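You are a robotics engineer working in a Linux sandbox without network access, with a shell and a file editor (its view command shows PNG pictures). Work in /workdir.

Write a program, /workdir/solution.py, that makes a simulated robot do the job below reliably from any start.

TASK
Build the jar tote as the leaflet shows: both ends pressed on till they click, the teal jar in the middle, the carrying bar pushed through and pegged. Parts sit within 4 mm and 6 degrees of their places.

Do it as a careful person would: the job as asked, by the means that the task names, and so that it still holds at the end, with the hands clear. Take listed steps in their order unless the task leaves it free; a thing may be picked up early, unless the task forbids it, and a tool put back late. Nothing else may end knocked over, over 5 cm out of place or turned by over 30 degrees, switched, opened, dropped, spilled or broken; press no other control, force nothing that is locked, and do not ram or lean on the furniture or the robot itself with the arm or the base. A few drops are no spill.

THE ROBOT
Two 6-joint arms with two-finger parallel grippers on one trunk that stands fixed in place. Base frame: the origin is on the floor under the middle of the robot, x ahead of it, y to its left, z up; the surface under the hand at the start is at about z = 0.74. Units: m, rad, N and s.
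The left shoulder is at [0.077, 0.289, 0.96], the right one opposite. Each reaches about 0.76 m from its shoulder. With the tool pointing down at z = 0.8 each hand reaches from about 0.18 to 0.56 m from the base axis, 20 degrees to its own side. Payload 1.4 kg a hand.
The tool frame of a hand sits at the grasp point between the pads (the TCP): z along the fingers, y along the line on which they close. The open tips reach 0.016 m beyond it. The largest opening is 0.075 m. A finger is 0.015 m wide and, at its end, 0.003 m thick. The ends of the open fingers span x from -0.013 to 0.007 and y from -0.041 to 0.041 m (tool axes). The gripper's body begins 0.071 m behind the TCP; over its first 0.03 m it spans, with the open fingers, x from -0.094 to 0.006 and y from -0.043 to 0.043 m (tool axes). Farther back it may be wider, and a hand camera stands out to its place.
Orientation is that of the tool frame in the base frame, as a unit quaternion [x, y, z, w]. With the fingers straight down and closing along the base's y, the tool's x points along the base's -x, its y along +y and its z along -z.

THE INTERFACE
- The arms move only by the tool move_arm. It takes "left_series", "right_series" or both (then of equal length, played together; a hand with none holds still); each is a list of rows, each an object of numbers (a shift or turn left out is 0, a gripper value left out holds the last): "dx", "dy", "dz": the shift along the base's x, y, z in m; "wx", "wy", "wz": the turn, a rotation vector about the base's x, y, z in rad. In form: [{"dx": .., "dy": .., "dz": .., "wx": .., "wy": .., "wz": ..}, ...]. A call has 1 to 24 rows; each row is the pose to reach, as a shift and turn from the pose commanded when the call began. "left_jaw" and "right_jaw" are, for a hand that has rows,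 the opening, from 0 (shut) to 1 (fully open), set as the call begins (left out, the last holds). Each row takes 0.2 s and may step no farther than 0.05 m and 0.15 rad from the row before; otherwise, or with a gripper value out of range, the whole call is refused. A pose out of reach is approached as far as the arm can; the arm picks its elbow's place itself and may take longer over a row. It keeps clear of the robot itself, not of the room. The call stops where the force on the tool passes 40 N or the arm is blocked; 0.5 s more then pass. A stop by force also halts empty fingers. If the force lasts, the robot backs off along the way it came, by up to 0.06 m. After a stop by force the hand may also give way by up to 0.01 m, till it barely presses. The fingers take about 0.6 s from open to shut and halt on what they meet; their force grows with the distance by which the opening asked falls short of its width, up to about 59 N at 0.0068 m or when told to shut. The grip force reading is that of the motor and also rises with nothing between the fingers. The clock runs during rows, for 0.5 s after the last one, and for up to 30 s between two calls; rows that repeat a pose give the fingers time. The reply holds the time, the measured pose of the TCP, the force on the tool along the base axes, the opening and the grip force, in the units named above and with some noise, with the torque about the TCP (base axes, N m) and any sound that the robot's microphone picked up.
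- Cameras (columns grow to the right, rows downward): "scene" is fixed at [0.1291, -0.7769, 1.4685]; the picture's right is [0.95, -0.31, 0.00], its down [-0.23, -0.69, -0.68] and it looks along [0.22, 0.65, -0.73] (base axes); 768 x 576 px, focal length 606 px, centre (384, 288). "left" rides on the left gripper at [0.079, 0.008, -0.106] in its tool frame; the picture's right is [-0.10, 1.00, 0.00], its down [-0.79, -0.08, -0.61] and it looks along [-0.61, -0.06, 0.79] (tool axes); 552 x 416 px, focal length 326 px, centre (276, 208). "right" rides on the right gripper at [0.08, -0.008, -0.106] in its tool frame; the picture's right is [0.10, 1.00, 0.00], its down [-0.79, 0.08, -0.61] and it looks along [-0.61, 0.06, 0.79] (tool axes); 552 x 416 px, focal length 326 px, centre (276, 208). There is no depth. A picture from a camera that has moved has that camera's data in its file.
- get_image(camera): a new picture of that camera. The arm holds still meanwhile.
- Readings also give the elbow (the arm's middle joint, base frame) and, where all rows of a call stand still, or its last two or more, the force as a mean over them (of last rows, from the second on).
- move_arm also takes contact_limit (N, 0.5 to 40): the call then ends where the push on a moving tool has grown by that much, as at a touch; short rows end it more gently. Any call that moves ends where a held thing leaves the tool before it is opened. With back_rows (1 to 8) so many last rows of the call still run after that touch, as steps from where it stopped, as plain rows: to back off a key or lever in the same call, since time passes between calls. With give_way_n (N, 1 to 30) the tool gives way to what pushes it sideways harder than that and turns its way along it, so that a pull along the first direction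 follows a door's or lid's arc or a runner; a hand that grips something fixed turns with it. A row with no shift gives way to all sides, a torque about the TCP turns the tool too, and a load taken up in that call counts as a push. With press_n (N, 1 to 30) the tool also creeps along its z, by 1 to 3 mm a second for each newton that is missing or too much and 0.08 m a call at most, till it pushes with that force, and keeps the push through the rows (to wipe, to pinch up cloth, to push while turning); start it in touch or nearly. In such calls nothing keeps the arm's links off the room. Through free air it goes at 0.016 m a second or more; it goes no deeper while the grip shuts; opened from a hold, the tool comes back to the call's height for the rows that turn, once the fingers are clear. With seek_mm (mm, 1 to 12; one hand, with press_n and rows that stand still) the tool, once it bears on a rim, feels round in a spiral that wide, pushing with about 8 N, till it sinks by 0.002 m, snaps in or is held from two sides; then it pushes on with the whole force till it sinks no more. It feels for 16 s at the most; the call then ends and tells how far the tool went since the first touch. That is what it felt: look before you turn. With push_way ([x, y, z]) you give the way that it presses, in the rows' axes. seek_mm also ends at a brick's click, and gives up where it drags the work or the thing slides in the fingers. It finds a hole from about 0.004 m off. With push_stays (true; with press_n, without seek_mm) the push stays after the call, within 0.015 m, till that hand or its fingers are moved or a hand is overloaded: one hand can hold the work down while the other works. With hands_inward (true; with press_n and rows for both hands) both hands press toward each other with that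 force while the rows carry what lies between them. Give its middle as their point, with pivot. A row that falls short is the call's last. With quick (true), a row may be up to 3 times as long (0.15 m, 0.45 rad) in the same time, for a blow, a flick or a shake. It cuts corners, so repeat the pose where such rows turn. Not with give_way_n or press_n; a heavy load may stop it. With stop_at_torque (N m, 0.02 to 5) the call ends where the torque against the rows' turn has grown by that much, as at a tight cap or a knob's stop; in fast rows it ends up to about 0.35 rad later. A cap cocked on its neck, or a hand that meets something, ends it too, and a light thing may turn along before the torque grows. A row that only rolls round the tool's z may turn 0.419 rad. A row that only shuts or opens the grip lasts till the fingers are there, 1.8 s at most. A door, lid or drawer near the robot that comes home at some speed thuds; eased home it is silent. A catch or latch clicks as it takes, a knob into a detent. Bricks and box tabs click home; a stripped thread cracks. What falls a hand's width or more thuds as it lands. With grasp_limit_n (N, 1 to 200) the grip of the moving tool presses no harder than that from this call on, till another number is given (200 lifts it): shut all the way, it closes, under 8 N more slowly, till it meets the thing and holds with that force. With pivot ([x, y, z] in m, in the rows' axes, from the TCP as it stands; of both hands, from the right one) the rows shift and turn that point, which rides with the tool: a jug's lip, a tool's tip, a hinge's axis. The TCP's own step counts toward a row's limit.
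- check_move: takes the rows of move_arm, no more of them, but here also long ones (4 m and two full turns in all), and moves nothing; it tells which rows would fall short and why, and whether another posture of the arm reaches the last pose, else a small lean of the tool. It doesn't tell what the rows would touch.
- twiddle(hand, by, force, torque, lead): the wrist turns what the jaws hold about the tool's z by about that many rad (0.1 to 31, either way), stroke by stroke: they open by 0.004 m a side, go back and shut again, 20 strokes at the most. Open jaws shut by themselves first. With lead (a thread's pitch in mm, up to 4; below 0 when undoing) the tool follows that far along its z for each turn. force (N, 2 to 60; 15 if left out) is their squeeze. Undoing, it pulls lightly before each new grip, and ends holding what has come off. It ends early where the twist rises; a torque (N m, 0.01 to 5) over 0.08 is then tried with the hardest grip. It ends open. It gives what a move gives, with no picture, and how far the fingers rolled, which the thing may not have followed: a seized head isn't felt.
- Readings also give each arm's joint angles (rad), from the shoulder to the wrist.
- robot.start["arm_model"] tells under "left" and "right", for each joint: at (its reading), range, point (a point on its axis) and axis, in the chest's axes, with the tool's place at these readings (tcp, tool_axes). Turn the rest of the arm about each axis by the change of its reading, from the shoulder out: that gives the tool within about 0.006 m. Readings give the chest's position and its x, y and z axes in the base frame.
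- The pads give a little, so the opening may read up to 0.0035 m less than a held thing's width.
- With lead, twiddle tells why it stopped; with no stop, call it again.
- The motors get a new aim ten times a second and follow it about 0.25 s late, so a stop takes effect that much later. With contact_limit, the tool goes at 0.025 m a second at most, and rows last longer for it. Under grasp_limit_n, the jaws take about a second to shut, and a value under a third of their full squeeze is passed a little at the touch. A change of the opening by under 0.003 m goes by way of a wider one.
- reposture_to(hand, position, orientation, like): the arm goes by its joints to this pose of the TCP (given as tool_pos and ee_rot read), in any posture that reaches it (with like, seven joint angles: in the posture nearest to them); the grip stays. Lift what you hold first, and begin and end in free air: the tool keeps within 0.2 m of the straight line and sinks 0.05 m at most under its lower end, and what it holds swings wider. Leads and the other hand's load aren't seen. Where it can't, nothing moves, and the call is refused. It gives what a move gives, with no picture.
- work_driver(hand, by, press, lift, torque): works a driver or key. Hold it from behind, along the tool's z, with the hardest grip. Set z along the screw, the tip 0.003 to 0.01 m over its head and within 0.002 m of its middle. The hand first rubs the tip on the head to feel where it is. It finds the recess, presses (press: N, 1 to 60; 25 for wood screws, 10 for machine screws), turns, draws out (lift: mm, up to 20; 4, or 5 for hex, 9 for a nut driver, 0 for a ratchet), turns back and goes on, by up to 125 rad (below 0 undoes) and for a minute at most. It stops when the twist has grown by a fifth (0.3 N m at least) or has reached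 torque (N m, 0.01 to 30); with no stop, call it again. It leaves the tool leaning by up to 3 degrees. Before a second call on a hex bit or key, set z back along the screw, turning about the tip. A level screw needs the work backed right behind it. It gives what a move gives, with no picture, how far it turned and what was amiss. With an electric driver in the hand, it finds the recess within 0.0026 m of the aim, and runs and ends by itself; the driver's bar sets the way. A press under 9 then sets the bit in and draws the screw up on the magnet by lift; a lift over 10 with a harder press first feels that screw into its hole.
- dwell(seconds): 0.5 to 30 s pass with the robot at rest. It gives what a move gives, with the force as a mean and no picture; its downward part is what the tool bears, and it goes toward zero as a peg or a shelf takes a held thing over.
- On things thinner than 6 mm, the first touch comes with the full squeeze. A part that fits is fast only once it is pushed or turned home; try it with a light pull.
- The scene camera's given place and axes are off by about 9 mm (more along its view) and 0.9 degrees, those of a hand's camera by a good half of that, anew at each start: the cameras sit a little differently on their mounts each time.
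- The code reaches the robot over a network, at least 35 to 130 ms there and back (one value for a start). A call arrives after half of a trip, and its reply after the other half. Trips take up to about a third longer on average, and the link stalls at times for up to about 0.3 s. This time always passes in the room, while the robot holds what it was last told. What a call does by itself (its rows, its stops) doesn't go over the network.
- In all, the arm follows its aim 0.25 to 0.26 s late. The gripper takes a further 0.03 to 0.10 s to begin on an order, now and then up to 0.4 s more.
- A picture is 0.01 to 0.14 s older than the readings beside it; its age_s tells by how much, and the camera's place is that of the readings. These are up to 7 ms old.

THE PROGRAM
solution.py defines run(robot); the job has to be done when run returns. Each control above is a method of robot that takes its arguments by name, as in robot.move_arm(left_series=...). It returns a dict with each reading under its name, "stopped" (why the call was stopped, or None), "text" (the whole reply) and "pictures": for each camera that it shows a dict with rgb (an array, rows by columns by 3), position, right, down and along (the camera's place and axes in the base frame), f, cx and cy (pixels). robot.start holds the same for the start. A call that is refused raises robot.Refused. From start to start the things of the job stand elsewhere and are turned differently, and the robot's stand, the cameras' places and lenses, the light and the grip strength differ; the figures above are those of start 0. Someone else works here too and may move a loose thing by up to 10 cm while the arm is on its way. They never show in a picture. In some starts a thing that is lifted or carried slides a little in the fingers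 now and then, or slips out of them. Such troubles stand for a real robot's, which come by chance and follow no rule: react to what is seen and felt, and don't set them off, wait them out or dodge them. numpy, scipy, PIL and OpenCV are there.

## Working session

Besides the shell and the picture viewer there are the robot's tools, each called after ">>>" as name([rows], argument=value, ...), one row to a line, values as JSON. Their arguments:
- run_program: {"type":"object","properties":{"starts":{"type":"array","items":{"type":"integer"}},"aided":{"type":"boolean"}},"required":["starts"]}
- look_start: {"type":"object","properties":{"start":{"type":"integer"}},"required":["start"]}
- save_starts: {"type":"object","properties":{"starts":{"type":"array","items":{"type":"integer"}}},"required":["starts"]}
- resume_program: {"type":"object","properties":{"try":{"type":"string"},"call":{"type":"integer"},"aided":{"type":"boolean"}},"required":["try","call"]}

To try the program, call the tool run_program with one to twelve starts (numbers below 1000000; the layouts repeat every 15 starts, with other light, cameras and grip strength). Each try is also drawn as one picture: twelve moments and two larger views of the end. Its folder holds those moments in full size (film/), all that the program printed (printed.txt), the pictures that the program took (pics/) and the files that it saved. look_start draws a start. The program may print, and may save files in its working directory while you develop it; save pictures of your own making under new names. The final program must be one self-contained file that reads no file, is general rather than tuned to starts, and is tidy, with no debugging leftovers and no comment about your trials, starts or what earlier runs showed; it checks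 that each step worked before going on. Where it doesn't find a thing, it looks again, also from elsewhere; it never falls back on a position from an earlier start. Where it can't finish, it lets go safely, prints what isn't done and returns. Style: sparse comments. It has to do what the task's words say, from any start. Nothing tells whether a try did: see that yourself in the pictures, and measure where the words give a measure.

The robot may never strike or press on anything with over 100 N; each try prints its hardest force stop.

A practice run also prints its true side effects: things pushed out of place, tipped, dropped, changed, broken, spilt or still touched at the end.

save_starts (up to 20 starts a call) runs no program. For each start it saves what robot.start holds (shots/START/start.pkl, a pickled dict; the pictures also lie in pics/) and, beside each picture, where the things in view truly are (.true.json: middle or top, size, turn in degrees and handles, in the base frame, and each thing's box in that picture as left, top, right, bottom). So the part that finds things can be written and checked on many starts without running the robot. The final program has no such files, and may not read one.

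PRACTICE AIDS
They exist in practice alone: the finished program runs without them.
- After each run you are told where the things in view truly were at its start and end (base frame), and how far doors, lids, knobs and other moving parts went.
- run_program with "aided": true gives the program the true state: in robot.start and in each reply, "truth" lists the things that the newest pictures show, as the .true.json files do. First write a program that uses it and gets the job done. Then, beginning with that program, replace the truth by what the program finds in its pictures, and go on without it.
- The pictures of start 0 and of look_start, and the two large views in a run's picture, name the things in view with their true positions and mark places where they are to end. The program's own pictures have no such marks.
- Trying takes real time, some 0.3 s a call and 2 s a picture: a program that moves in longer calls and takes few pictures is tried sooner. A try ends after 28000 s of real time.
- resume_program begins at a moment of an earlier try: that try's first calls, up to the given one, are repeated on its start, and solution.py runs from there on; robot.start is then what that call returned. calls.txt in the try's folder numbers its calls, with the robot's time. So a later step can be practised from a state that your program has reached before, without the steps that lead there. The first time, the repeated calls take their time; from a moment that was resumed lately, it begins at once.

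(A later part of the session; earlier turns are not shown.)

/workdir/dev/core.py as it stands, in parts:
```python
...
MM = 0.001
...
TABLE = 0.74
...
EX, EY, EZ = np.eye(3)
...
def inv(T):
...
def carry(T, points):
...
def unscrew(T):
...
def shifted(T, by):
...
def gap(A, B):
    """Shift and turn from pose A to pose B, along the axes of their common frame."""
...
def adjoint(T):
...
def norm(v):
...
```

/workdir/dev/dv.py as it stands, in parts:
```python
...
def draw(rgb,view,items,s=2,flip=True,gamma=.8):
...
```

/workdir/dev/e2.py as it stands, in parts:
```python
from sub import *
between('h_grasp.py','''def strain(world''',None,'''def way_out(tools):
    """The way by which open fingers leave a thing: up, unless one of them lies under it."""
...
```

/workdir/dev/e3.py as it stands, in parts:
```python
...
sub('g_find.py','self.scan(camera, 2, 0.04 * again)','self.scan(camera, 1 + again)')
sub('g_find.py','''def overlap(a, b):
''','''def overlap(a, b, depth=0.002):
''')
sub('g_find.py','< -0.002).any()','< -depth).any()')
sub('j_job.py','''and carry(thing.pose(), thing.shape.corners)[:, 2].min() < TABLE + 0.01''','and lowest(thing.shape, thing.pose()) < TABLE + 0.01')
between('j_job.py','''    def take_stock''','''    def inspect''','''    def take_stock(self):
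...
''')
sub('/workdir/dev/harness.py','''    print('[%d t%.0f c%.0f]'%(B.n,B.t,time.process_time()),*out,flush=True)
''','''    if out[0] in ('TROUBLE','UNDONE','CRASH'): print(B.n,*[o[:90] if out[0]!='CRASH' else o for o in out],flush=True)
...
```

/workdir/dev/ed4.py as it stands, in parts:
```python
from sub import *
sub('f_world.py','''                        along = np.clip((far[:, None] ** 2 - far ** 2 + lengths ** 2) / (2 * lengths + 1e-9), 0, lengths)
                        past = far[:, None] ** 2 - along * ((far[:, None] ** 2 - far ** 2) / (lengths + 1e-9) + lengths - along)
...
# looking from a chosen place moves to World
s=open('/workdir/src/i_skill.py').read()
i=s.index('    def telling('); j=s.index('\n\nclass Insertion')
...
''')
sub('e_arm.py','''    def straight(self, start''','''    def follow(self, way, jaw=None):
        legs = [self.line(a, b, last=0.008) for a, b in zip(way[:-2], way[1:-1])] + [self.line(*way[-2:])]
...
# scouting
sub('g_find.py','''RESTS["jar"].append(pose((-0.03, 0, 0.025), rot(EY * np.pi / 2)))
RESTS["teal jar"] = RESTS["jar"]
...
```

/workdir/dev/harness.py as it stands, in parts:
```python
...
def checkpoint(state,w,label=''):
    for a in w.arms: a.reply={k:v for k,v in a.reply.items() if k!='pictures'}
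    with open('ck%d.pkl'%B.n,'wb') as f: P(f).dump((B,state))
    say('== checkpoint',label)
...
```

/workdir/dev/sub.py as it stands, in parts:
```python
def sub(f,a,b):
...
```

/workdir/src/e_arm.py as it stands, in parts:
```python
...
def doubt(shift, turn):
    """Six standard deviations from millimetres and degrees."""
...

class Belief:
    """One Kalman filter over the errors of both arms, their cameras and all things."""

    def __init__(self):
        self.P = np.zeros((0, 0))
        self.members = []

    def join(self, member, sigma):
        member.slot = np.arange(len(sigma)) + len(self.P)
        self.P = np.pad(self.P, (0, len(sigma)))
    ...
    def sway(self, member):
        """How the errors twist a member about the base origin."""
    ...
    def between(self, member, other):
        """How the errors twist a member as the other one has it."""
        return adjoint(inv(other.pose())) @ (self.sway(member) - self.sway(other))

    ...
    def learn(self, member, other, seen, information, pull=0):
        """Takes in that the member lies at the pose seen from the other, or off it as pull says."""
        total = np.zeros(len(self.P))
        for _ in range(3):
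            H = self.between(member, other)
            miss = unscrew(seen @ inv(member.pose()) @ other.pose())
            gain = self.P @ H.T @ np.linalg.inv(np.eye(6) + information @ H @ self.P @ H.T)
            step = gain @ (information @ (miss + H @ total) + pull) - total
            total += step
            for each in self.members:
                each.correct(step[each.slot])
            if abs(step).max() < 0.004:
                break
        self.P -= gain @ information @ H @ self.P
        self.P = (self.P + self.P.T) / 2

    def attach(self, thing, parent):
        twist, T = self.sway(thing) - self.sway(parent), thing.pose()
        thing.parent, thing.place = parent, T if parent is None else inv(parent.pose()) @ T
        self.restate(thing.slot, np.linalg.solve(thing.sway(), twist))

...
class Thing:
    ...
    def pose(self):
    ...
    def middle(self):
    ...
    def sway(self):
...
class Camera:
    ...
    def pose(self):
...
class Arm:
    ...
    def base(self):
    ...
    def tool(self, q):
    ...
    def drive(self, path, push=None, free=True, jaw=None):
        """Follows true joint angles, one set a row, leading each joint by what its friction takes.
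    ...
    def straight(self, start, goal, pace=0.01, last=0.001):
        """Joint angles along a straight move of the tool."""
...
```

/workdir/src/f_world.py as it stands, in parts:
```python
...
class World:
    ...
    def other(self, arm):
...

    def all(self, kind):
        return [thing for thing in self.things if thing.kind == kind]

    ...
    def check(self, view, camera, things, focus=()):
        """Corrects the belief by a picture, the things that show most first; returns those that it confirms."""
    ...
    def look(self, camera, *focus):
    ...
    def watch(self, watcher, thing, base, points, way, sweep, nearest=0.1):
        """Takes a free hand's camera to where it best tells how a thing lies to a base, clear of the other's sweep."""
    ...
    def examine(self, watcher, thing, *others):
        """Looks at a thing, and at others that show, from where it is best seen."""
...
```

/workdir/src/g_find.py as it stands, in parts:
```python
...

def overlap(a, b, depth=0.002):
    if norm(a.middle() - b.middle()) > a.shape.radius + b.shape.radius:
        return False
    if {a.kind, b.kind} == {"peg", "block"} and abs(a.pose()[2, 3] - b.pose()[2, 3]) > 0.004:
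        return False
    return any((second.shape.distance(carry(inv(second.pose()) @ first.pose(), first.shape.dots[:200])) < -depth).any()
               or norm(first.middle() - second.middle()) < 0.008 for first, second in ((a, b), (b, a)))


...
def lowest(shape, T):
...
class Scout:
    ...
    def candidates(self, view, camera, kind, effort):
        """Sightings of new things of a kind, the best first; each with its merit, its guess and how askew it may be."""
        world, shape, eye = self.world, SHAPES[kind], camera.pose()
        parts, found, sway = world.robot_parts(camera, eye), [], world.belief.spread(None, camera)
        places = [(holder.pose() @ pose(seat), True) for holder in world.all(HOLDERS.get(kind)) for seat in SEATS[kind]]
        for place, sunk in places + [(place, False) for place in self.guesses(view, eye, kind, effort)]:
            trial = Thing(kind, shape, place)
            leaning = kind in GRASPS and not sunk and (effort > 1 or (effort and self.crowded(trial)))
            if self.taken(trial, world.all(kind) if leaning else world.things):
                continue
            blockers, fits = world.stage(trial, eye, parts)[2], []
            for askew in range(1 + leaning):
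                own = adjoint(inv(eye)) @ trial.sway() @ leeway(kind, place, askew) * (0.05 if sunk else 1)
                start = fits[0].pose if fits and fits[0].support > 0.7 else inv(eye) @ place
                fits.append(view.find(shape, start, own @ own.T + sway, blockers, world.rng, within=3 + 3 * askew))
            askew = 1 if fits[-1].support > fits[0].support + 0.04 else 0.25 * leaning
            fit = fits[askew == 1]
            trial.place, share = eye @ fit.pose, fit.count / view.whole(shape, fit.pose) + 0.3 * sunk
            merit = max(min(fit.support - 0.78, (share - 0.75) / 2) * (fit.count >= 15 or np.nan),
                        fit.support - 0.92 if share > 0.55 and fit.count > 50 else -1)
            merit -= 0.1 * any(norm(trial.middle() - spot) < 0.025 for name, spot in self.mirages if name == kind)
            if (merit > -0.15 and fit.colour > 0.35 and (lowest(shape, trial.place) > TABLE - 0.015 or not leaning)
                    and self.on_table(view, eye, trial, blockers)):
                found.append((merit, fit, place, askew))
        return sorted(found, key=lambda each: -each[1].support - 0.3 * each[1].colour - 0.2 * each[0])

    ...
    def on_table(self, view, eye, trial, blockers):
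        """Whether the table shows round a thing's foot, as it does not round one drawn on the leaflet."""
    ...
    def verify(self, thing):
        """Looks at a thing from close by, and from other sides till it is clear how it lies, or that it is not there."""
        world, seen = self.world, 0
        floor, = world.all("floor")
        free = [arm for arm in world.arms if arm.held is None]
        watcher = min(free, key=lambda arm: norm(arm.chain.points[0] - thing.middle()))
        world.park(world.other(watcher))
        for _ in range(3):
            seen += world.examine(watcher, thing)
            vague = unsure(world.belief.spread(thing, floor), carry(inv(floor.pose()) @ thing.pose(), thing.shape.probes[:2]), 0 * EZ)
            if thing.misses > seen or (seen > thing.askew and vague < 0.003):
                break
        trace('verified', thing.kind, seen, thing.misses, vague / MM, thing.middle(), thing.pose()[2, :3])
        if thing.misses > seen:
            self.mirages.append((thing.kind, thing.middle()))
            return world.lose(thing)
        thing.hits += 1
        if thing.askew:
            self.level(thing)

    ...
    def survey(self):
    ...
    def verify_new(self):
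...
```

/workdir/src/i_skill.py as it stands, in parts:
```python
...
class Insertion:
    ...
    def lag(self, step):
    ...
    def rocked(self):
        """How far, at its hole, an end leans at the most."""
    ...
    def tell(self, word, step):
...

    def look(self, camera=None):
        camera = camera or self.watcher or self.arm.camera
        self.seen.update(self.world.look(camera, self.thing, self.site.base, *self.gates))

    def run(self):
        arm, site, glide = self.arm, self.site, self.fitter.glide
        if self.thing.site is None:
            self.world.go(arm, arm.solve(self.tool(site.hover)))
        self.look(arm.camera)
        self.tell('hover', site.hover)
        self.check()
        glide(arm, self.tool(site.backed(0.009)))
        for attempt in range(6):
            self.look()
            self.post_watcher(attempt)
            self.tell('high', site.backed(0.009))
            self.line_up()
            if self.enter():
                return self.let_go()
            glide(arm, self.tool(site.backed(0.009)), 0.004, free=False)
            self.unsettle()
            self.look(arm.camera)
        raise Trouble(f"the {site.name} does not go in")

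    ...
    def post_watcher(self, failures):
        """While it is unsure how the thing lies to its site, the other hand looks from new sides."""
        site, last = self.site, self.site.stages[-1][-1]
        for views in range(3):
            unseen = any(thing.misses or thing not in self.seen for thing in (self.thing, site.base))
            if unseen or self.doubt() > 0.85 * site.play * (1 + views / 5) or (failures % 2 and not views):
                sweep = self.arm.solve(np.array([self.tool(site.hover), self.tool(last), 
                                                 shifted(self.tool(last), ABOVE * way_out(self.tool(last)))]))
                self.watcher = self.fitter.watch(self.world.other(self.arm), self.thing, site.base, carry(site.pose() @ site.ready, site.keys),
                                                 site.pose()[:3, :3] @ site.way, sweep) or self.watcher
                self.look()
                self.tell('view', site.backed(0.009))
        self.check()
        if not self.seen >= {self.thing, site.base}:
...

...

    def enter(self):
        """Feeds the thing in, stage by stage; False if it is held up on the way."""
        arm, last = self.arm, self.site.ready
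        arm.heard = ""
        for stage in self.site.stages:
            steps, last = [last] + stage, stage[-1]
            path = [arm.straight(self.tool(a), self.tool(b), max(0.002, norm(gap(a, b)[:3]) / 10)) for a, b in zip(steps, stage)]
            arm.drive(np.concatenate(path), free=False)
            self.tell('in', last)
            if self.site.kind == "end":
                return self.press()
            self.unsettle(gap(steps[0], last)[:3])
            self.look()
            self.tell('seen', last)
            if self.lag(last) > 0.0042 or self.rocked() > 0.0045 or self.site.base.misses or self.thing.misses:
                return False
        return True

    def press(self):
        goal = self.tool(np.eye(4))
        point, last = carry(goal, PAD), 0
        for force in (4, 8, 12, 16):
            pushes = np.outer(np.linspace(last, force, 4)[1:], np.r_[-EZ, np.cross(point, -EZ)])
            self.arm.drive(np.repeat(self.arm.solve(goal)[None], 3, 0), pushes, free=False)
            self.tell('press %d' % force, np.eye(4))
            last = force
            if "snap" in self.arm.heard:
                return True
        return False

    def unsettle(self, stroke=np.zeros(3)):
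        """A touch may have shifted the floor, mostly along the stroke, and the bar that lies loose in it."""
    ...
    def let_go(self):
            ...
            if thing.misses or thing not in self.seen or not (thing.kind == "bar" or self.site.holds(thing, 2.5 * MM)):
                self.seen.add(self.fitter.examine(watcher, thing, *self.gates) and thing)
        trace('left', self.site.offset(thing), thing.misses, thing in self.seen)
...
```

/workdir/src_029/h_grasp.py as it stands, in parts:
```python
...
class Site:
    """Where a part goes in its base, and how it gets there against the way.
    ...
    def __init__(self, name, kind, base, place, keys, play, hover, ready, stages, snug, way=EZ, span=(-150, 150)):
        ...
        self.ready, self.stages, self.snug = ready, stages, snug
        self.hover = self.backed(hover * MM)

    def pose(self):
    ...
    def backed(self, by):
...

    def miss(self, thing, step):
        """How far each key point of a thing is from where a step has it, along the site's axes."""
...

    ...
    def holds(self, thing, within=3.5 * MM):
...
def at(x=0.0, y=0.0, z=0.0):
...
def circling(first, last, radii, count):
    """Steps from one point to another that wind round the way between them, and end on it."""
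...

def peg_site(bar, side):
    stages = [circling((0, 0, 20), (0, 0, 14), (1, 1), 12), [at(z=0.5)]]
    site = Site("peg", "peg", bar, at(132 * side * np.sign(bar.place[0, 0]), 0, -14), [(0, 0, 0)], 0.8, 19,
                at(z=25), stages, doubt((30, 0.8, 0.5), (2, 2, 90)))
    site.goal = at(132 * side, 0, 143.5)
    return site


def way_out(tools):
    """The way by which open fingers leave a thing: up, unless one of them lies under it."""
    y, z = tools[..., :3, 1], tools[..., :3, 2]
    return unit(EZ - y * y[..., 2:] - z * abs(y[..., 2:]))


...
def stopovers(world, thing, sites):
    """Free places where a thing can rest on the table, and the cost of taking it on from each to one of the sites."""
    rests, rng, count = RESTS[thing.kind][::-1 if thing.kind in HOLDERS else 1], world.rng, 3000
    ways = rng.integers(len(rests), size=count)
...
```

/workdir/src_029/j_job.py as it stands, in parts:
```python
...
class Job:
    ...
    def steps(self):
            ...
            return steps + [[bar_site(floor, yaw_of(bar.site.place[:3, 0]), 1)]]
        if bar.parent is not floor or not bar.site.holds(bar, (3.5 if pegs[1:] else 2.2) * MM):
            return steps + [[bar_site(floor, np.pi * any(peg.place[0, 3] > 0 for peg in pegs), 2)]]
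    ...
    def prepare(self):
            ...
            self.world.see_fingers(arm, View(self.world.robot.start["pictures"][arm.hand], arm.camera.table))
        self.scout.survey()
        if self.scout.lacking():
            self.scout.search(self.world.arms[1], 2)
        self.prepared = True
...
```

```bash
cd /workdir; cat src/c_shapes.py; cat dev/G.json
```

```text
# ---------------------------------------------------------------- shapes, drawn in millimetres

GREEN, DARK, LIGHT, WHITE, GREY, TEAL, BLACK, OTHER = range(8)


def circle(radius, z, x=0.0, y=0.0, sides=24):
    a = np.arange(sides) * 2 * np.pi / sides
    return np.c_[x + radius * np.cos(a), y + radius * np.sin(a), np.full(sides, z)]


def oblong(x0, x1, y0, y1, z):
    return [(x0, y0, z), (x1, y0, z), (x1, y1, z), (x0, y1, z)]


def mirrored(half):
    return half + [(-y, z) for y, z in half[::-1]]


class Shape:
    """Edges to match in pictures, and convex lumps that hide things and stand in the way."""

    def __init__(self):
        self.edges, self.lumps = [], []

    def loft(self, rings, paint, solid=True, bevel=0):
        """A skin over rings that run anticlockwise round its axis; clockwise ones make a hole."""
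        rings = np.array(rings, float) * MM
        ahead = np.roll(rings, -1, 1)
        sides = unit(np.cross((ahead - rings)[:-1] + (ahead - rings)[1:], np.diff(rings, axis=0)))
        cap = np.broadcast_to(unit(rings[-1].mean(0) - rings[0].mean(0)), rings[:1].shape)
        faces = np.concatenate([-cap, sides, cap])
        for a, b, left, right in ((rings, ahead, faces[:-1], faces[1:]),
                                  (rings[:-1], rings[1:], np.roll(sides, 1, 1), sides)):
            for row in np.concatenate([a, b, left, right], -1).reshape(-1, 12):
                self.edges.append(np.r_[row, paint, bevel * MM])
        if solid:
            step = 2 if rings.shape[1] > 12 else 1
            self.lumps += [(np.r_[a[::step], b[::step]], paint) for a, b in zip(rings, rings[1:])]
        return self

    def box(self, x0, x1, y0, y1, z0, z1, paint, bevel=0):
        return self.loft([oblong(x0, x1, y0, y1, z) for z in (z0, z1)], paint, bevel=bevel)

    def lathe(self, profile, paint, x=0.0, y=0.0, sides=24):
        return self.loft([circle(r, z, x, y, sides) for r, z in profile], paint)

    def bore(self, radius, z0, z1, paint, x=0.0, y=0.0):
        return self.loft([circle(radius, z, x, y)[::-1] for z in (z0, z1)], paint, solid=False)

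    def plate(self, outline, half, paint, solid=True):
        return self.loft([[(x, y, z) for y, z in outline] for x in (-half, half)], paint, solid)

    def join(self, other, shift):
        self.edges += [row + np.r_[shift, shift, np.zeros(8)] for row in other.edges]
        self.lumps += [(points + shift, paint) for points, paint in other.lumps]
        return self

    def done(self, spacing=0.005):
        edges = np.array(self.edges)
        pieces = np.ceil(norm(edges[:, 3:6] - edges[:, :3]) / 0.012).astype(int)
        self.group = np.repeat(np.arange(len(edges)), pieces)
        edges = edges[self.group]
        self.step = (edges[:, 3:6] - edges[:, :3]) / pieces[self.group, None]
        self.start = edges[:, :3] + self.step * np.concatenate([np.arange(n) for n in pieces])[:, None]
        self.left, self.right, self.paint = edges[:, 6:9], edges[:, 9:12], edges[:, 12].astype(int)
        self.sharp, self.bevel = (self.left * self.right).sum(1) < 0.6, edges[:, 13]
        hulls = [ConvexHull(points) for points, _ in self.lumps]
        planes = [np.unique(np.round(hull.equations, 6), axis=0) for hull in hulls]
        most = max(map(len, planes))
        self.planes = np.array([np.r_[p, np.repeat(p[:1], most - len(p), 0)] for p in planes])
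        self.corners = np.unique(np.concatenate([points for points, _ in self.lumps]), axis=0)
        self.low, self.high = self.corners.min(0), self.corners.max(0)
        self.middle, self.radius = (self.low + self.high) / 2, norm(self.high - self.low) / 2
        self.bounds = np.c_[np.r_[np.eye(3), -np.eye(3)], np.r_[-self.high, self.low]][None]
        self.sprinkle(hulls, spacing)
        return self

    def sprinkle(self, hulls, spacing):
        rng, dots = np.random.default_rng(0), []
        for hull, (_, paint) in zip(hulls, self.lumps):
            corners = hull.points[hull.simplices]
            area = norm(np.cross(corners[:, 1] - corners[:, 0], corners[:, 2] - corners[:, 0]))
            face = rng.choice(len(area), int(hull.area / spacing ** 2) + 1, p=area / area.sum())
            points = np.einsum("nc,ncd->nd", rng.dirichlet([1, 1, 1], len(face)), corners[face])
            dots.append(np.c_[points, hull.equations[face, :3], np.full(len(face), paint)])
        dots = rng.permutation(np.concatenate(dots))
        dots = dots[self.distance(dots[:, :3] + 0.2 * MM * dots[:, 3:6]) > 0]
        self.dots, self.normals, self.dot_paint = dots[:, :3], dots[:, 3:6], dots[:, 6].astype(int)
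        cloud = np.r_[self.corners, self.dots]
        self.tree, self.spacing = KDTree(cloud), spacing
        chosen, apart = [], norm(cloud - self.middle)
        for _ in range(48):
            chosen.append(cloud[apart.argmax()])
            apart = np.minimum(apart, norm(cloud - chosen[-1]))
        self.probes = np.array(chosen)

    def distance(self, points):
        planes = self.planes.reshape(-1, 4)
        return (points @ planes[:, :3].T + planes[:, 3]).reshape(-1, *self.planes.shape[:2]).max(2).min(1)

    def apart(self, points):
        """The distance, truer off edges and corners than the planes alone give it."""
        planes = self.distance(points)
        rounded = np.sqrt(np.maximum(self.tree.query(points)[0] ** 2 - 2 * self.spacing ** 2, 0))
        return np.where(planes > 0, np.maximum(planes, rounded), planes)

    def hides(self, eye, points, grow):
        hidden = np.ones(len(points), bool)
        for planes in (self.bounds, self.planes):
            outside = planes[..., :3] @ eye + planes[..., 3] - grow
            rate = ((points[hidden] - eye) @ planes.reshape(-1, 4)[:, :3].T).reshape(-1, *outside.shape) + 1e-12
            t = -outside / rate
            hidden[hidden] = (np.where(rate < 0, t, 0).max(2) < np.where(rate > 0, t, 1).min(2)).any(1)
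            if not hidden.any():
                break
        return hidden


class Cluster:
    """Shapes, each at its place, that are matched in pictures as one."""

    def __init__(self, members):
        self.members = [(shape, inv(T)) for shape, T in members]
        for name in ("start", "dots", "probes"):
            setattr(self, name, np.concatenate([carry(T, getattr(shape, name)) for shape, T in members]))
        for name in ("step", "left", "right", "normals"):
            setattr(self, name, np.concatenate([getattr(shape, name) @ T[:3, :3].T for shape, T in members]))
        for name in ("paint", "sharp", "bevel", "dot_paint"):
            setattr(self, name, np.concatenate([getattr(shape, name) for shape, _ in members]))
        self.group = np.concatenate([shape.group + 600 * i for i, (shape, _) in enumerate(members)])
        mixed = np.random.default_rng(0).permutation(len(self.dots))[:4000]
        self.dots, self.normals, self.dot_paint = self.dots[mixed], self.normals[mixed], self.dot_paint[mixed]
        self.middle = (self.probes.min(0) + self.probes.max(0)) / 2
        self.radius = norm(self.probes - self.middle).max() + 0.005

    def hides(self, eye, points, grow):
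        hidden = np.zeros(len(points), bool)
        for shape, back in self.members:
            if not hidden.all():
                hidden[~hidden] = shape.hides(carry(back, eye), carry(back, points[~hidden]), grow)
        return hidden


G = dict(f_x=130, f_y=55, f_b=1.4, s_b=0.5, b_b=1.0, pb_b=0.7, b_h=7.9, b_l=147, f_t=12, i_x=101, i_y=33, i_z=17.5, w_r=26.4, w_x=68, p_x=115, p_y=20, p_r=2.9, p_z=22,
         e_w=39.45, e_sz=67.5, e_hw=21.9, e_nz=124.5, e_cz=163, e_cw=14.2, e_h=8.9, e_hz=146.1, e_pi=46.7, e_pz=71.8, e_pc=1.3, e_pcz=2.5, e_s0=14, e_t=7.9,
         s_x=105.9, s_t=2.95, s_y=5.9, b_x=132, b_r=3.5, b_z=7.4, j_l=21.35, j_lz=49, j_sz=40, j_n=20.6, j_nz=48.5, j_b=5.3, j_bz=4.1,
         g_R=6.9, g_r=2.88, g_z=21.7, g_z2=29.6, g_z3=33.9, g_z4=39.2, g_w=5.27, g_c=1.4, g_cz=1.65, g_t=0.75, g_tz=0.9, st_a=35, st_g=8.8, st_w=12, st_b=7.5, pb_y=27, pb_r=4.3)


SEATS = {"end": np.array([(-35, 0, 7.5), (35, 0, 7.5)]) * MM, "peg": np.array([(0, -27, 6), (0, 27, 6)]) * MM}


def make_shapes(G=G):
    g = type("g", (), G)
    floor = Shape().box(-g.f_x, g.f_x, -g.f_y, g.f_y, 0, g.f_t, DARK, g.f_b).box(-g.i_x, g.i_x, -g.i_y, g.i_y, g.f_t, g.i_z, LIGHT)
    for x in (-g.w_x, 0, g.w_x):
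        floor.bore(g.w_r, g.f_t, g.i_z, LIGHT, x)
    for x, y in itertools.product((-g.p_x, g.p_x), (-g.p_y, g.p_y)):
        floor.lathe([(g.p_r, g.f_t), (g.p_r, g.p_z), (1, 23)], LIGHT, x, y, 12)

    post = [(55, 0), (55, g.e_pz), (g.e_pi + g.e_pc, g.e_pz), (g.e_pi, g.e_pz - g.e_pcz), (g.e_pi, g.e_s0)]
    body, head = [(g.e_w, g.e_s0), (g.e_w, g.e_sz), (g.e_hw, g.e_nz)], [(g.e_hw, g.e_cz), (g.e_cw, 171)]
    under, over = g.e_hz - g.e_h, g.e_hz + g.e_h
    end = Shape().plate(mirrored(post + body + head), g.e_t, WHITE, solid=False)
    end.plate(mirrored([(-g.e_h, under), (-g.e_h, over)]), g.e_t, WHITE, solid=False)
    cheek = [(g.e_h, under), (g.e_hw, under), (g.e_hw, over), (g.e_h, over)]
    for outline in (mirrored([(55, 0), (55, g.e_s0)]), mirrored(body), mirrored([(g.e_hw, g.e_nz), (g.e_hw, under)]),
                    mirrored([(g.e_hw, over)] + head), post, cheek, np.multiply(post, (-1, 1)), np.multiply(cheek, (-1, 1))):
        end.lumps += Shape().plate(outline, g.e_t, WHITE).lumps

    slat = Shape().box(-g.s_x, g.s_x, -g.s_y, g.s_y, 0, 28, GREY, g.s_b)
    slat.box(-127, -g.s_x, -g.s_t, g.s_t, 0, 28, LIGHT).box(g.s_x, 127, -g.s_t, g.s_t, 0, 28, LIGHT)
    # The bar's holes are countersunk, so their rims show below its faces.
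    bar = Shape().box(-g.b_l, g.b_l, -g.b_h, g.b_h, -g.b_h, g.b_h, DARK, g.b_b)
    bar.bore(g.b_r, -g.b_z, g.b_z, DARK, -g.b_x).bore(g.b_r, -g.b_z, g.b_z, DARK, g.b_x)
    bar.lumps = [Shape().box(x0, x1, -g.b_h, g.b_h, -z, z, DARK).lumps[0] for x0, x1, z in
                 ((-g.b_l, -137, g.b_h), (-137, 137, g.b_z), (-127, 127, g.b_h), (137, g.b_l, g.b_h))]
    peg = Shape().lathe([(g.g_r - g.g_t, 0), (g.g_r, g.g_tz), (g.g_r, g.g_z)], DARK, sides=16)
    peg.lathe([(g.g_R, g.g_z), (g.g_R, g.g_z2), (g.g_w, g.g_z3), (g.g_R, g.g_z4), (g.g_R, 52.2 - g.g_cz), (g.g_R - g.g_c, 52.2)], DARK, sides=16)
    stand = Shape().box(-65, 65, -65, 65, 0, g.st_b, LIGHT)
    for x in (-g.st_a - g.st_g - g.st_w, -g.st_a + g.st_g, g.st_a - g.st_g - g.st_w, g.st_a + g.st_g):
        stand.box(x, x + g.st_w, -65, 65, g.st_b, 36, LIGHT)
    block = Shape().box(-22.5, 22.5, -50, 50, 0, 28, LIGHT, g.pb_b)
    block.bore(g.pb_r, 6, 28, LIGHT, y=-g.pb_y).bore(g.pb_r, 6, 28, LIGHT, y=g.pb_y)
    shapes = dict(floor=floor, end=end, slat=slat, bar=bar, peg=peg, stand=stand, block=block)
    shapes["full stand"] = Shape().join(stand, np.zeros(3)).join(end, SEATS["end"][0]).join(end, SEATS["end"][1])
    for kind, paint in (("jar", WHITE), ("teal jar", TEAL)):
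        shapes[kind] = Shape().lathe([(25 - g.j_b, 0), (25, g.j_bz), (25, g.j_sz), (g.j_n, g.j_nz)], paint, sides=32)
        shapes[kind].lathe([(g.j_l, g.j_lz), (g.j_l, 60)], GREY, sides=32)
    return {kind: shape.done(0.002 if kind == "peg" else 0.005) for kind, shape in shapes.items()}


SHAPES = make_shapes()

# A finger's cross sections: back and front in the tool's x, inner and outer face, height along the tool's z.
FINGER = np.array([(-66, 7.4, 3.5, 22.8, -48), (-27.9, 7.2, 0.7, 7.5, -10.8), (-5.5, 7.1, 0.1, 2.8, 16)])
PALM = Shape().box(-95, 7, -64, 64, -92, -48, BLACK).done(0.03)


def fingers(opening):
    """Both fingers at an opening in millimetres."""
    half, shape = opening / 2, Shape()
    shape.loft([oblong(x0, x1, half + y0, half + y1, z) for x0, x1, y0, y1, z in FINGER], BLACK)
    shape.loft([oblong(x0, x1, -half - y1, -half - y0, z) for x0, x1, y0, y1, z in FINGER], BLACK)
    return shape.done(0.008)


@functools.lru_cache(maxsize=64)
def hand_balls(opening):
    """Balls, as centre and radius in the tool's frame, that fill a hand; the fingers' come last."""
    half = opening / 2
    balls = [(85, 0, -118, 22)] + [(x, 0, -126, 11) for x in (55, 35, 15, -5)]
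    balls += [(-44, 0, z, 31) for z in (-105, -135, -165)] + [(-80, 0, -100, 19)]
    balls += [(x, y, -72, 19) for x in (-78, -44, -10) for y in (-32, 0, 32)]
    balls += [(x, y, -55, 11) for x in np.linspace(-86, -2, 5) for y in (-half - 17, half + 17)]
    for z, count in ((13.5, 2), (5, 3), (-4, 3), (-14, 3), (-26, 3), (-40, 3)):
        back, front, inner, outer = (np.interp(z, FINGER[:, 4], column) for column in FINGER.T[:4])
        radius = max(2.5, (outer - inner) / 2)
        for x, side in itertools.product(np.linspace(back + radius, front - radius, count), (-1, 1)):
            balls.append((x, side * (half + outer - radius), z, radius))
    return np.array(balls) * MM


FINGER_BALLS = 34
{"f_t": 10.978413850044658, "i_x": 101.49702103680374, "i_y": 33.27947375353287, "i_z": 17.460628776771138, "w_r": 26.2496494387736, "w_x": 68.2235678408959, "p_x": 115.39118340280123, "p_y": 20.106029623532915, "p_r": 2.780574514000107, "p_z": 22.249404864635626, "e_w": 39.58053842771461, "e_sz": 65.63914028054023, "e_hw": 21.687979471523473, "e_nz": 124.91322491323993, "e_cz": 163.06173950022801, "e_cw": 14.235266555346312, "e_h": 8.818934165433614, "e_hz": 146.23442695946784, "e_pi": 46.60825653993952, "e_pz": 70.14536271123423, "e_pc": 5.292057267842221, "e_pcz": 5.027540460907636, "e_t": 7.882774625573307, "e_s0": 10, "s_x": 106.65680005155752, "s_t": 3.0027787574012765, "s_y": 5.710555554576429, "b_x": 134.20396061067765, "b_r": 3.1821621898388437, "j_l": 21.062857278601044, "j_lz": 48.38599373439659, "j_sz": 40.37715919833171, "j_n": 19.940732100025066, "j_nz": 47.65212845970993, "j_b": 3.9966866226776028, "g_r": 2.605986651334625, "g_z": 21.692216907870847, "g_z2": 27.520048869424443, "g_z3": 34.14393277510512, "g_z4": 40.08535371585812, "g_w": 4.993074997584422, "g_c":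 2.764608601190873, "st_a": 34.94774108974057, "st_g": 8.702081704949348, "st_w": 12.295614902689211, "st_b": 7.160513841084429, "pb_y": 26.857369650451094, "pb_r": 3.8469596823138907}
```

```bash
cd /workdir; cat src/d_view.py
```

```text
# ---------------------------------------------------------------- pictures

# Log colours are mixed into a magenta-green tone, a blue-orange tone and a brightness.
TONES = np.array([[1, -1.75, 0.75], [-0.75, -0.25, 1], [0, 1, 0]], np.float32)
# Each paint's tones against the table's, then how far they stray.
PAINTS = np.array([(0, 0, -0.1, 0.07, 0.09, 1.6), (0.37, -0.35, -0.6, 0.11, 0.22, 1.0),
                   (0.2, -0.43, -0.1, 0.09, 0.22, 1.1), (0.22, -0.03, 0.4, 0.12, 0.2, 0.9),
                   (0.24, 0, -0.1, 0.1, 0.17, 0.9), (-0.35, 0.45, -0.4, 0.2, 0.25, 1.2),
                   (0.26, 0.08, -0.9, 0.1, 0.17, 0.8)], np.float32)
# Being too dark counts less against a paint than being too bright.
SHADOW = 0.6
GRID = np.dstack(np.meshgrid(np.arange(0.2, 0.9, 0.01), np.arange(-0.5, 0.75, 0.01), TABLE))


def likeness(tones, paint):
    miss = (tones - PAINTS[paint, :3]) / PAINTS[paint, 3:]
    shade = np.maximum(miss[..., 2], -SHADOW * miss[..., 2])
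    return 1 / (1 + (miss[..., 0] ** 2 + miss[..., 1] ** 2 + shade ** 2) ** 3)


def camera_pose(picture):
    axes = np.c_[picture["right"], picture["down"], picture["along"]]
    return pose(picture["position"], Rotation.from_matrix(axes).as_matrix())


class Lens:
    """Sees shapes, given in the camera's frame, past the solids and balls that stand in the way."""

    def __init__(self, picture):
        self.f = picture["f"]
        self.centre = np.array([picture["cx"], picture["cy"]]) - 0.5
        self.size = np.array(picture["rgb"].shape[1::-1])

    def project(self, X):
        return X[..., :2] * (self.f / np.maximum(X[..., 2:], 1e-3)) + self.centre

    def rays(self, u):
        return np.c_[(u - self.centre) / self.f, np.ones(len(u))]

    def frames(self, X, border=4):
        u = self.project(X)
        return (X[..., 2] > 0.03) & (u > border).all(-1) & (u < self.size - 1 - border).all(-1)

    def sees(self, X, blockers):
        solids, balls = blockers
        seen = self.frames(X)
        for shape, T, grow in solids:
            if seen.any():
                back = inv(T)
                seen[seen] = ~shape.hides(back[:3, 3], carry(back, X[seen]), grow)
        if len(balls) and seen.any():
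            depth = norm(X[seen])[:, None]
            along = np.clip(X[seen] / depth @ balls[:, :3].T, 0, depth)
            closest = along ** 2 - 2 * along * (X[seen] / depth @ balls[:, :3].T) + norm(balls[:, :3]) ** 2
            seen[seen] = (closest > balls[:, 3] ** 2).all(1)
        return seen

    def outline(self, shape, T, blockers, spacing=3.0):
        """Points along the visible edges, with the way that leads outward in the picture."""
        sight = inv(T)[:3, 3] - shape.start
        left, right = (sight * shape.left).sum(1) > 0, (sight * shape.right).sum(1) > 0
        a, d = carry(T, shape.start), shape.step @ T[:3, :3].T
        shown = ((left != right) | (shape.sharp & left)) & self.frames(a + d / 2, -30)
        length = np.minimum(norm(self.project(a + d) - self.project(a)), 80) * shown
        count = np.diff(np.floor(np.cumsum(np.r_[0, length]) / spacing)).astype(int)
        edge = np.repeat(np.arange(len(count)), count)
        share = (np.arange(len(edge)) - np.repeat(np.cumsum(count) - count, count) + 0.5) / count[edge]
        points = shape.start[edge] + share[:, None] * shape.step[edge]
        seen = self.sees(carry(T, points), (blockers[0] + [(shape, T, -0.3 * MM)], blockers[1]))
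        edge, points = edge[seen], points[seen]
        across, rim, bevel = unit(np.cross(a[edge], d[edge])), (left != right)[edge], shape.bevel[edge]
        outward = shape.left[edge] + shape.right[edge]
        across *= np.where((across @ T[:3, :3] * outward).sum(1) < 0, -1, 1)[:, None]
        bulge = np.where(rim[:, None], across @ T[:3, :3], unit(outward))
        points += bevel[:, None] * (bulge - outward)
        return Outline(points, unit(across[:, :2]), shape.paint[edge], rim, shape.group[edge], bevel)

    def whole(self, shape, T):
        """How many rim points a shape would have with nothing in the way and no frame."""
        sight = inv(T)[:3, 3] - shape.start
        rim = ((sight * shape.left).sum(1) > 0) != ((sight * shape.right).sum(1) > 0)
        rim[rim] = ~shape.hides(inv(T)[:3, 3], (shape.start + shape.step / 2)[rim], -0.3 * MM)
        ends = self.project(carry(T, np.array([shape.start, shape.start + shape.step])[:, rim]))
        return norm(ends[1] - ends[0]).sum() / 3 + 1

    def slopes(self, outline, T):
        """How far each point moves along its normal, in pixels, for a twist of the shape."""
        X = carry(T, outline.points)
        way = np.c_[outline.normal, -(outline.normal * X[:, :2]).sum(1) / X[:, 2]] * self.f / X[:, 2:]
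        return np.c_[way, np.cross(X, way)]

    def trust(self, outline, T):
        """One over each point's variance; the points of one edge share part of their error."""
        vague = 0.08 * MM + outline.bevel * np.where(outline.rim, 0.05, 0.5)
        shared = np.hypot(0.15, vague * self.f / carry(T, outline.points)[:, 2])
        crowd = np.bincount(outline.group)[outline.group]
        return np.where(outline.rim, 1, 0.4) / (0.4 ** 2 + crowd * shared ** 2)

    def evidence(self, outline, T, shares, misses=0):
        """The information on the shape's twist, and the pull on it. Light and blur may swell the whole rim a little."""
        slopes, trust = np.c_[self.slopes(outline, T), outline.rim], self.trust(outline, T)
        information, pull = slopes.T * (trust * shares) @ slopes, slopes.T @ (trust * misses)
        swell = np.hypot(0.25, 0.05 * MM * self.f / carry(T, outline.points)[:, 2].mean())
        lever = information[:6, 6] / (information[6, 6] + swell ** -2)
        return information[:6, :6] - np.outer(lever, information[6, :6]), pull[:6] - lever * pull[6]


Outline = namedtuple("Outline", "points normal paint rim group bevel")
Sighting = namedtuple("Sighting", "pose information pull support colour count", defaults=(0, 0, 0, 0, 0))


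def tones_of(rgb):
    return cv2.transform(cv2.log(rgb + 8), TONES)


def table_tone(picture):
    """The tones of the table, which is the greenest wide thing in the middle of the work area."""
    lens, X = Lens(picture), carry(inv(camera_pose(picture)), GRID[15:85, 4:36])
    columns, rows = lens.project(X[lens.frames(X)]).astype(int).T
    tones = tones_of(cv2.blur(picture["rgb"].astype(np.float32), (3, 3)))[rows, columns]
    return np.median(tones[tones[:, 0] < np.percentile(tones[:, 0], 15) + 0.07], 0)


class View(Lens):
    def __init__(self, picture, table):
        super().__init__(picture)
        self.rgb = cv2.GaussianBlur(picture["rgb"].astype(np.float32), (0, 0), 0.6)
        self.tones = tones_of(self.rgb) - table
        sample = self.tones[::4, ::4].reshape(-1, 3)
        green = (abs(sample) < (0.07, 0.12, 1)).all(1)
        if green.mean() > 0.1:
            self.tones -= np.clip(np.median(sample[green], 0), (-0.03, -0.03, -0.3), (0.03, 0.03, 0.3))
        self.covered = np.zeros(self.size[::-1], np.uint8)
        self.maps = {}

    def sample(self, image, u):
        flat_u = u.reshape(len(u), -1, 2).astype(np.float32)
        found = cv2.remap(image, flat_u, None, cv2.INTER_LINEAR, borderMode=cv2.BORDER_REPLICATE)
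        return found.reshape(u.shape[:-1] + image.shape[2:])

    def silhouette(self, solids, balls=np.zeros((0, 4))):
        mask = np.zeros(self.size[::-1], np.uint8)
        for shape, T, _ in solids:
            for points, _ in shape.lumps:
                X = carry(T, points)
                if X[:, 2].min() > 0.015:
                    cv2.fillConvexPoly(mask, cv2.convexHull(self.project(X).astype(np.int32)), 1)
        for ball in balls[balls[:, 2] > 1.2 * balls[:, 3]]:
            radius = self.f * ball[3] * norm(ball[:3]) / ball[2] ** 2
            cv2.circle(mask, tuple(int(c) for c in self.project(ball[:3])), int(radius), 1, -1)
        return cv2.dilate(mask, np.ones((5, 5)))

    def paint_map(self, paint, blur):
        """Half-size map of a paint; what the robot covers, and the frame, count as undecided."""
        if (paint, blur) not in self.maps:
            if blur:
                found = cv2.GaussianBlur(self.paint_map(paint, 0), (0, 0), blur / 2)
            else:
                found = np.where(self.covered[::2, ::2], np.float32(0.3), likeness(self.tones[::2, ::2], paint))
            found[[0, -1]] = found[:, [0, -1]] = 0.3
            self.maps[paint, blur] = found
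        return self.maps[paint, blur]

    def painted(self, u, paints, blur):
        """How well each pixel place shows the paint of its column."""
        shown = np.zeros(u.shape[:2], np.float32)
        for paint in np.unique(paints):
            shown[:, paints == paint] = self.sample(self.paint_map(paint, blur), u[:, paints == paint] / 2)
        return shown

    def faces(self, shape, T, blockers, most=250):
        X = carry(T, shape.dots)
        front = np.nonzero((shape.normals @ T[:3, :3].T * X).sum(1) < -0.2 * norm(X))[0]
        front = front[self.frames(X[front])][:most]
        return front[self.sees(X[front], (blockers[0] + [(shape, T, -0.3 * MM)], blockers[1]))]

    def search(self, shape, T, spread, blockers, rng):
        """The pose within the spread that best fills the shape with its paints and no more."""
        root = np.linalg.cholesky(spread + 1e-12 * np.eye(6))
        mean, scatter, first = np.zeros(6), 1.5 * np.eye(6), T
        for blur, tries in ((8, 600), (8, 250), (4, 200), (4, 200), (2, 150), (2, 150), (1, 150)):
            if blur != 1 and tries != 250:
                outline, faces = self.outline(shape, T, blockers, 5), self.faces(shape, T, blockers, 60)
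                rim = rng.permutation(np.nonzero(outline.rim)[0])[:90]
                if len(rim) < 6 or len(faces) < 3:
                    return T
                X = carry(first, np.r_[outline.points[rim], shape.dots[faces]])
                normal, paints = outline.normal[rim], outline.paint[rim]
            draws = mean + rng.standard_normal((tries, 6)) @ np.linalg.cholesky(scatter).T
            v, w = np.hsplit(draws @ root.T, 2)
            u = self.project(X @ Rotation.from_rotvec(w).as_matrix().transpose(0, 2, 1)
                             + (v + np.cross(w, v) / 2)[:, None])
            edge, off = u[:, :len(rim)], (1 + 0.6 * blur) * normal
            score = (self.painted(u[:, len(rim):], shape.dot_paint[faces], blur).mean(1) - 0.002 * (draws ** 2).sum(1)
                     + (self.painted(edge - off, paints, blur) - 1.5 * self.painted(edge + off, paints, blur)).mean(1))
            best = draws[np.argsort(-score)[:16]]
            mean, scatter = best[:6].mean(0), 1.3 * np.cov(best.T) + 0.15 * scatter
            T = screw(root @ mean) @ first
        return T

    def edges(self, u, outline, reach):
        """The three likeliest edges along each point's normal: their offsets and weights."""
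        offsets = np.arange(-reach - 2, reach + 2.1, 0.5)
        line = u[:, None] + offsets[:, None] * outline.normal[:, None]
        aside = outline.normal[:, None, ::-1] * (1, -1)
        profile = sum(self.sample(self.rgb, line + k * aside) for k in (-1, 0, 1)) / 3
        slope = norm(profile[:, 5:-3] - profile[:, 3:-5])
        contrast = slope / (profile[:, 4:-4].mean(2) + 40)
        alike = likeness(self.sample(self.tones, line), outline.paint[:, None])
        inner, outer = alike[:, :-8], alike[:, 8:]
        fitting = np.where(outline.rim[:, None], inner * (1 - 0.5 * outer), inner * outer)
        weight = np.clip((contrast - 0.015) / 0.06, 0, 1) * (0.25 + 0.75 * fitting)
        before, peak, after = slope[:, :-2], slope[:, 1:-1], slope[:, 2:]
        weight = weight[:, 1:-1] * (peak > before) * (peak >= after)
        exact = offsets[5:-5] + 0.25 * (before - after) / np.minimum(before - 2 * peak + after, -1e-6)
        best = np.argsort(-weight, 1)[:, :3]
        return np.take_along_axis(exact, best, 1), np.take_along_axis(weight, best, 1)

    def align(self, shape, T, expected, spread, blockers):
        """Lays the shape's edges on the picture's, starting from T."""
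        for reach, widths in ((5, (2.5, 2, 1.5, 1.2, 1)), (2.5, (0.9, 0.7, 0.7, 0.6))):
            outline = self.outline(shape, T, blockers)
            if outline.rim.sum() < 8:
                return Sighting(T)
            u = self.project(carry(T, outline.points))
            offsets, weights = self.edges(u, outline, reach)
            for width in widths:
                misses = offsets - ((self.project(carry(T, outline.points)) - u) * outline.normal).sum(1)[:, None]
                odds = weights * np.exp(-0.5 * (misses / width) ** 2)
                share = odds / (odds.sum(1, keepdims=True) + 0.12)
                information, pull = self.evidence(outline, T, share.sum(1), (share * misses).sum(1))
                step = np.linalg.solve(np.eye(6) + spread @ information, spread @ pull - unscrew(T @ inv(expected)))
                T = screw(step) @ T
        faces = self.faces(shape, T, blockers)
        colour = 0.5
        if len(faces) > 5:
            paints = shape.dot_paint[faces]
            alike = likeness(self.sample(self.tones, self.project(carry(T, shape.dots[faces]))), paints)
            counts = np.bincount(paints)
            colour = np.exp(np.average(np.log((np.bincount(paints, alike) + 0.5) / (counts + 1)), weights=counts ** 0.5))
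        support = share.sum(1)[outline.rim].mean() / 0.85
        return Sighting(T, information, pull - information @ step, support, colour, outline.rim.sum())

    def find(self, shape, expected, spread, blockers, rng, within=None):
        """The best fit within the spread; within says that it is known to so many pixels."""
        outline = self.outline(shape, expected, blockers, 8)
        if outline.rim.sum() < 4:
            return Sighting(expected)
        slopes = self.slopes(outline, expected)
        squares = slopes.T @ slopes / len(slopes)
        scope = spread if within is None else np.linalg.solve(np.eye(6) + spread @ squares / within ** 2, spread)
        found = self.align(shape, expected, expected, spread, blockers)
        if np.trace(squares @ scope) > 2 ** 2:
            start = self.search(shape, expected, (scope + scope.T) / 2, blockers, rng)
            other = self.align(shape, start, expected, spread, blockers)
            if other.support + other.colour > found.support + found.colour and other.count > 0.5 * found.count:
                found = other
        return found

    def guesses(self, shape, rest, eye, seeds, rng):
        """Places on the table, best first, where a shape lying at rest would show as the seed pixels do."""
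        dots, normals = carry(rest, shape.dots[:60]), shape.normals[:60] @ rest[:3, :3].T
        up = normals[:, 2] > -0.5
        dots, normals, paints = dots[up], normals[up], shape.dot_paint[:60][up]
        corners = carry(rest, shape.corners)
        low, high = corners.min(0), corners.max(0)
        shares = np.linspace(low, high, 6)
        halo = np.array([(x, y, 0, -1) for x, y in itertools.product(shares[:, 0], low[1:2])]
                        + [(x, high[1], 0, 1) for x in shares[:, 0]]
                        + [(x, y, way, 0) for x, way in ((low[0], -1), (high[0], 1)) for y in shares[1::3, 1]])
        outward = halo[:, 2:] @ (1, 1j)
        halo = halo[:, :2] @ (1, 1j) + 0.006 * outward
        back, overhead = inv(eye), eye[0, 3] + 1j * eye[1, 3]

        def pixels(xy, z):
            return self.project(carry(back, np.dstack([xy.real, xy.imag, np.broadcast_to(TABLE + z, xy.shape)])))

        def rate(at, yaw, blur):
            turn = np.exp(1j * yaw)[:, None]
            xy, ring = at[:, None] + turn * (dots[:, :2] @ (1, 1j)), at[:, None] + turn * halo
            facing = (((overhead - xy) * (turn * (normals[:, :2] @ (1, 1j))).conj()).real
                      + (eye[2, 3] - TABLE - dots[:, 2]) * normals[:, 2]) > 0.15 * abs(overhead - xy)
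            behind = ((ring - overhead) * (turn * outward).conj()).real > 0
            inside = (self.painted(pixels(xy, dots[:, 2]), paints, blur) * facing).sum(1) / (facing.sum(1) + 0.1)
            return inside * (0.4 + self.painted(pixels(ring, min(high[2], 0.06) * behind), np.full(len(halo), GREEN), blur).mean(1))

        main = np.bincount(paints[dots[:, 2] < 0.045]).argmax()
        odds = (self.paint_map(main, 2) ** 2 * seeds[::2, ::2]).ravel().astype(float)
        if odds.sum() < 4:
            return []
        count = 3000 if shape.radius > 0.05 else 1000
        rows, columns = np.divmod(rng.choice(len(odds), count, p=odds / odds.sum()), seeds[::2, ::2].shape[1])
        rays = self.rays(2.0 * np.c_[columns, rows]) @ eye[:3, :3].T
        dot, yaw = dots[rng.choice(np.nonzero(paints == main)[0], count)], rng.uniform(-np.pi, np.pi, count)
        at = (overhead + rays[:, :2] @ (1, 1j) * (TABLE + dot[:, 2] - eye[2, 3]) / rays[:, 2]
              - np.exp(1j * yaw) * (dot[:, :2] @ (1, 1j)))
        for blur, step in ((4, 0.1), (4, 0.06), (2, 0.04), (2, 0.02), (2, 0)):
            score, best = rate(at, yaw, blur), []
            while len(best) < 10 and score.max() > 0.12:
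                best.append(score.argmax())
                score[abs(at - at[best[-1]]) + 0.3 * shape.radius * abs(wrap(yaw - yaw[best[-1]], np.pi)) < 0.025] = 0
            if not best or not step:
                return [flat(at[i].real, at[i].imag, TABLE, yaw[i]) @ rest for i in best]
            jolt = rng.normal(size=(3, 50, len(best))) * step * (np.arange(50) > 0)[:, None]
            sizes = high - low + 0.04
            at = (at[best] + np.exp(1j * yaw[best]) * (jolt[0] * sizes[0] + 1j * jolt[1] * sizes[1])).ravel()
            yaw = (yaw[best] + jolt[2] * 0.08 / shape.radius).ravel()
```

```bash
cd /workdir/dev; cat > ed5.py <<'EOF'
from sub import *
# belief with the table as the other
sub('e_arm.py','''class Belief:
    """One Kalman''','''def pose_of(member):
    """None stands for the table, whose frame is the base frame."""
    return np.eye(4) if member is None else member.pose()


class Belief:
    """One Kalman''')
sub('e_arm.py','adjoint(inv(other.pose())) @ (self.sway(member)','adjoint(inv(pose_of(other))) @ (self.sway(member)')
sub('e_arm.py','unscrew(seen @ inv(member.pose()) @ other.pose())','unscrew(seen @ inv(member.pose()) @ pose_of(other))')
sub('e_arm.py','thing.parent, thing.place = parent, T if parent is None else inv(parent.pose()) @ T','thing.parent, thing.place = parent, inv(pose_of(parent)) @ T')
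sub('i_skill.py','self.fitter.watch(','self.world.watch(')
sub('i_skill.py','self.fitter.examine(','world.examine(')
sub('j_job.py','self.fitter.examine(','world.examine(')
sub('h_grasp.py','RESTS[thing.kind][::-1 if','RESTS[thing.kind][:2][::-1 if')
between('g_find.py','            merit = max(min(fit.support - 0.78','            merit -= 0.1','''            merit = min(fit.support - 0.78, (share - 0.75) / 2)
            if share > 0.55 and fit.count > 50:
                merit = max(merit, fit.support - 0.92)
''')
sub('g_find.py','''            if (merit > -0.15 and fit.colour > 0.35 and (lowest(shape, trial.place) > TABLE - 0.015 or not leaning)
                    and self.on_table(view, eye, trial, blockers)):''','''            sunken = leaning and lowest(shape, trial.place) < TABLE - 0.015
            if merit > -0.15 and fit.count >= 15 and fit.colour > 0.35 and not sunken and self.on_table(view, eye, trial, blockers):''')
sub('g_find.py','def overlap(a, b, depth=0.002):','def overlap(a, b):')
sub('g_find.py','< -depth).any()','< -0.002).any()')
sub('j_job.py','''        self.scout.survey()
''','''        self.scout.survey()
        self.scout.verify_new()
''')
sub('/workdir/dev/harness.py','''    for a in w.arms:
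        if not hasattr(a,'shunned')''','''    if not hasattr(J.scout,'mirages'): J.scout.mirages=[]
    for t in w.things:
        if not hasattr(t,'askew'): t.askew=False
    for a in w.arms:
        if not hasattr(a,'shunned')''')

# pegs draw the bar
between('h_grasp.py','def peg_site(bar, side):','def way_out','''def peg_site(bar, side):
    """The peg finds its hole, and draws the bar out a little so that its head passes the end."""
    out = side * np.sign(bar.place[0, 0])
    stages = [circling((0, 0, 20), (0, 0, 16.5), (1, 1), 12), [at(1.5 * out, 0, 18), at(1.5 * out, 0, 10)], [at(z=0.5)]]
    site = Site("peg", "peg", bar, at(132 * out, 0, -14), [(0, 0, 0)], 0.8, 19, at(z=25), stages,
                doubt((30, 0.8, 0.5), (2, 2, 90)))
    site.goal = at(132 * side, 0, 143.5)
    return site


''')
sub('h_grasp.py','''    def miss(self, thing, step):''','''    def draw(self):
        """The shift that takes a peg, and the bar with it, to its goal."""
        return np.clip((inv(self.base.place @ self.place) @ self.goal)[0, 3], -0.006, 0.006) * EX * (self.kind == "peg")

    def miss(self, thing, step):''')
between('i_skill.py','    def enter(self):','    def press(self):','''    def enter(self):
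        """Feeds the thing in, stage by stage; False if it is held up on the way."""
        arm, site, last = self.arm, self.site, self.site.ready
        arm.heard = ""
        for number, stage in enumerate(site.stages):
            steps = [last] + [shifted(step, site.draw() * (number > 0)) for step in stage]
            path = [arm.straight(self.tool(a), self.tool(b), max(0.002, norm(gap(a, b)[:3]) / 10)) for a, b in zip(steps, steps[1:])]
            arm.drive(np.concatenate(path), free=False)
            last = steps[-1]
            self.tell('in', last)
            if site.kind == "end":
                return self.press()
            self.unsettle(gap(steps[0], last)[:3])
            if site.kind == "peg":
                site.base.place, last = site.base.place @ pose(last[0, 3] * EX), shifted(last, -last[0, 3] * EX)
            self.look()
            self.tell('seen', last)
            if self.lag(last) > site.lag or self.rocked() > 0.0045 or site.base.misses or self.thing.misses:
                return False
        return True

    def goes_in(self):
        try:
            return self.enter()
        except Trouble:
            if self.arm.opening < 0.004:
                raise
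            return False

''')
sub('i_skill.py','            if self.enter():\n','            if self.goes_in():\n')
sub('h_grasp.py','''        self.hover = self.backed(hover * MM)
''','''        self.hover, self.lag = self.backed(hover * MM), (3.4 if kind == "peg" else 4.2) * MM
''')
between('i_skill.py','    def look(self, camera=None):','    def run(self):','''    def look(self, camera=None):
        camera = camera or self.watcher or self.arm.camera
        self.world.tow_pegs()
        self.seen.update(self.world.look(camera, self.thing, self.site.base, *self.gates))
        if self.thing.misses and self.arm.held and camera is self.watcher:
            self.watcher = None
            self.look()

''')
sub('i_skill.py','''        self.tell('hover', site.hover)
        self.check()
''','''        self.tell('hover', site.hover)
        if self.thing.misses or site.base.misses:
            self.post_watcher(0)
        self.check()
''')
sub('f_world.py','''    def all(self, kind):''','''    def tow_pegs(self):
        """Pegs go along with the bar that they stand in."""
        for bar, peg in itertools.product(self.all("bar"), self.all("peg")):
            if bar.site and peg.site:
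                peg.place[0, 3] = carry(inv(peg.parent.pose()), bar.middle())[0] + peg.site.goal[0, 3]

    def all(self, kind):''')
sub('j_job.py','not bar.site.holds(bar, (3.5 if pegs[1:] else 2.2) * MM)','not bar.site.holds(bar)')
EOF
python ed5.py && python build.py footer.py && python -c "import core"; grep -n "self.lag\|site.lag" ../src/*.py
```

```text
2502 lines
../src/h_grasp.py:68:        self.hover, self.lag = self.backed(hover * MM), (3.4 if kind == "peg" else 4.2) * MM
../src/i_skill.py:238:            if self.lag(last) > site.lag or self.rocked() > 0.0045 or site.base.misses or self.thing.misses:
```

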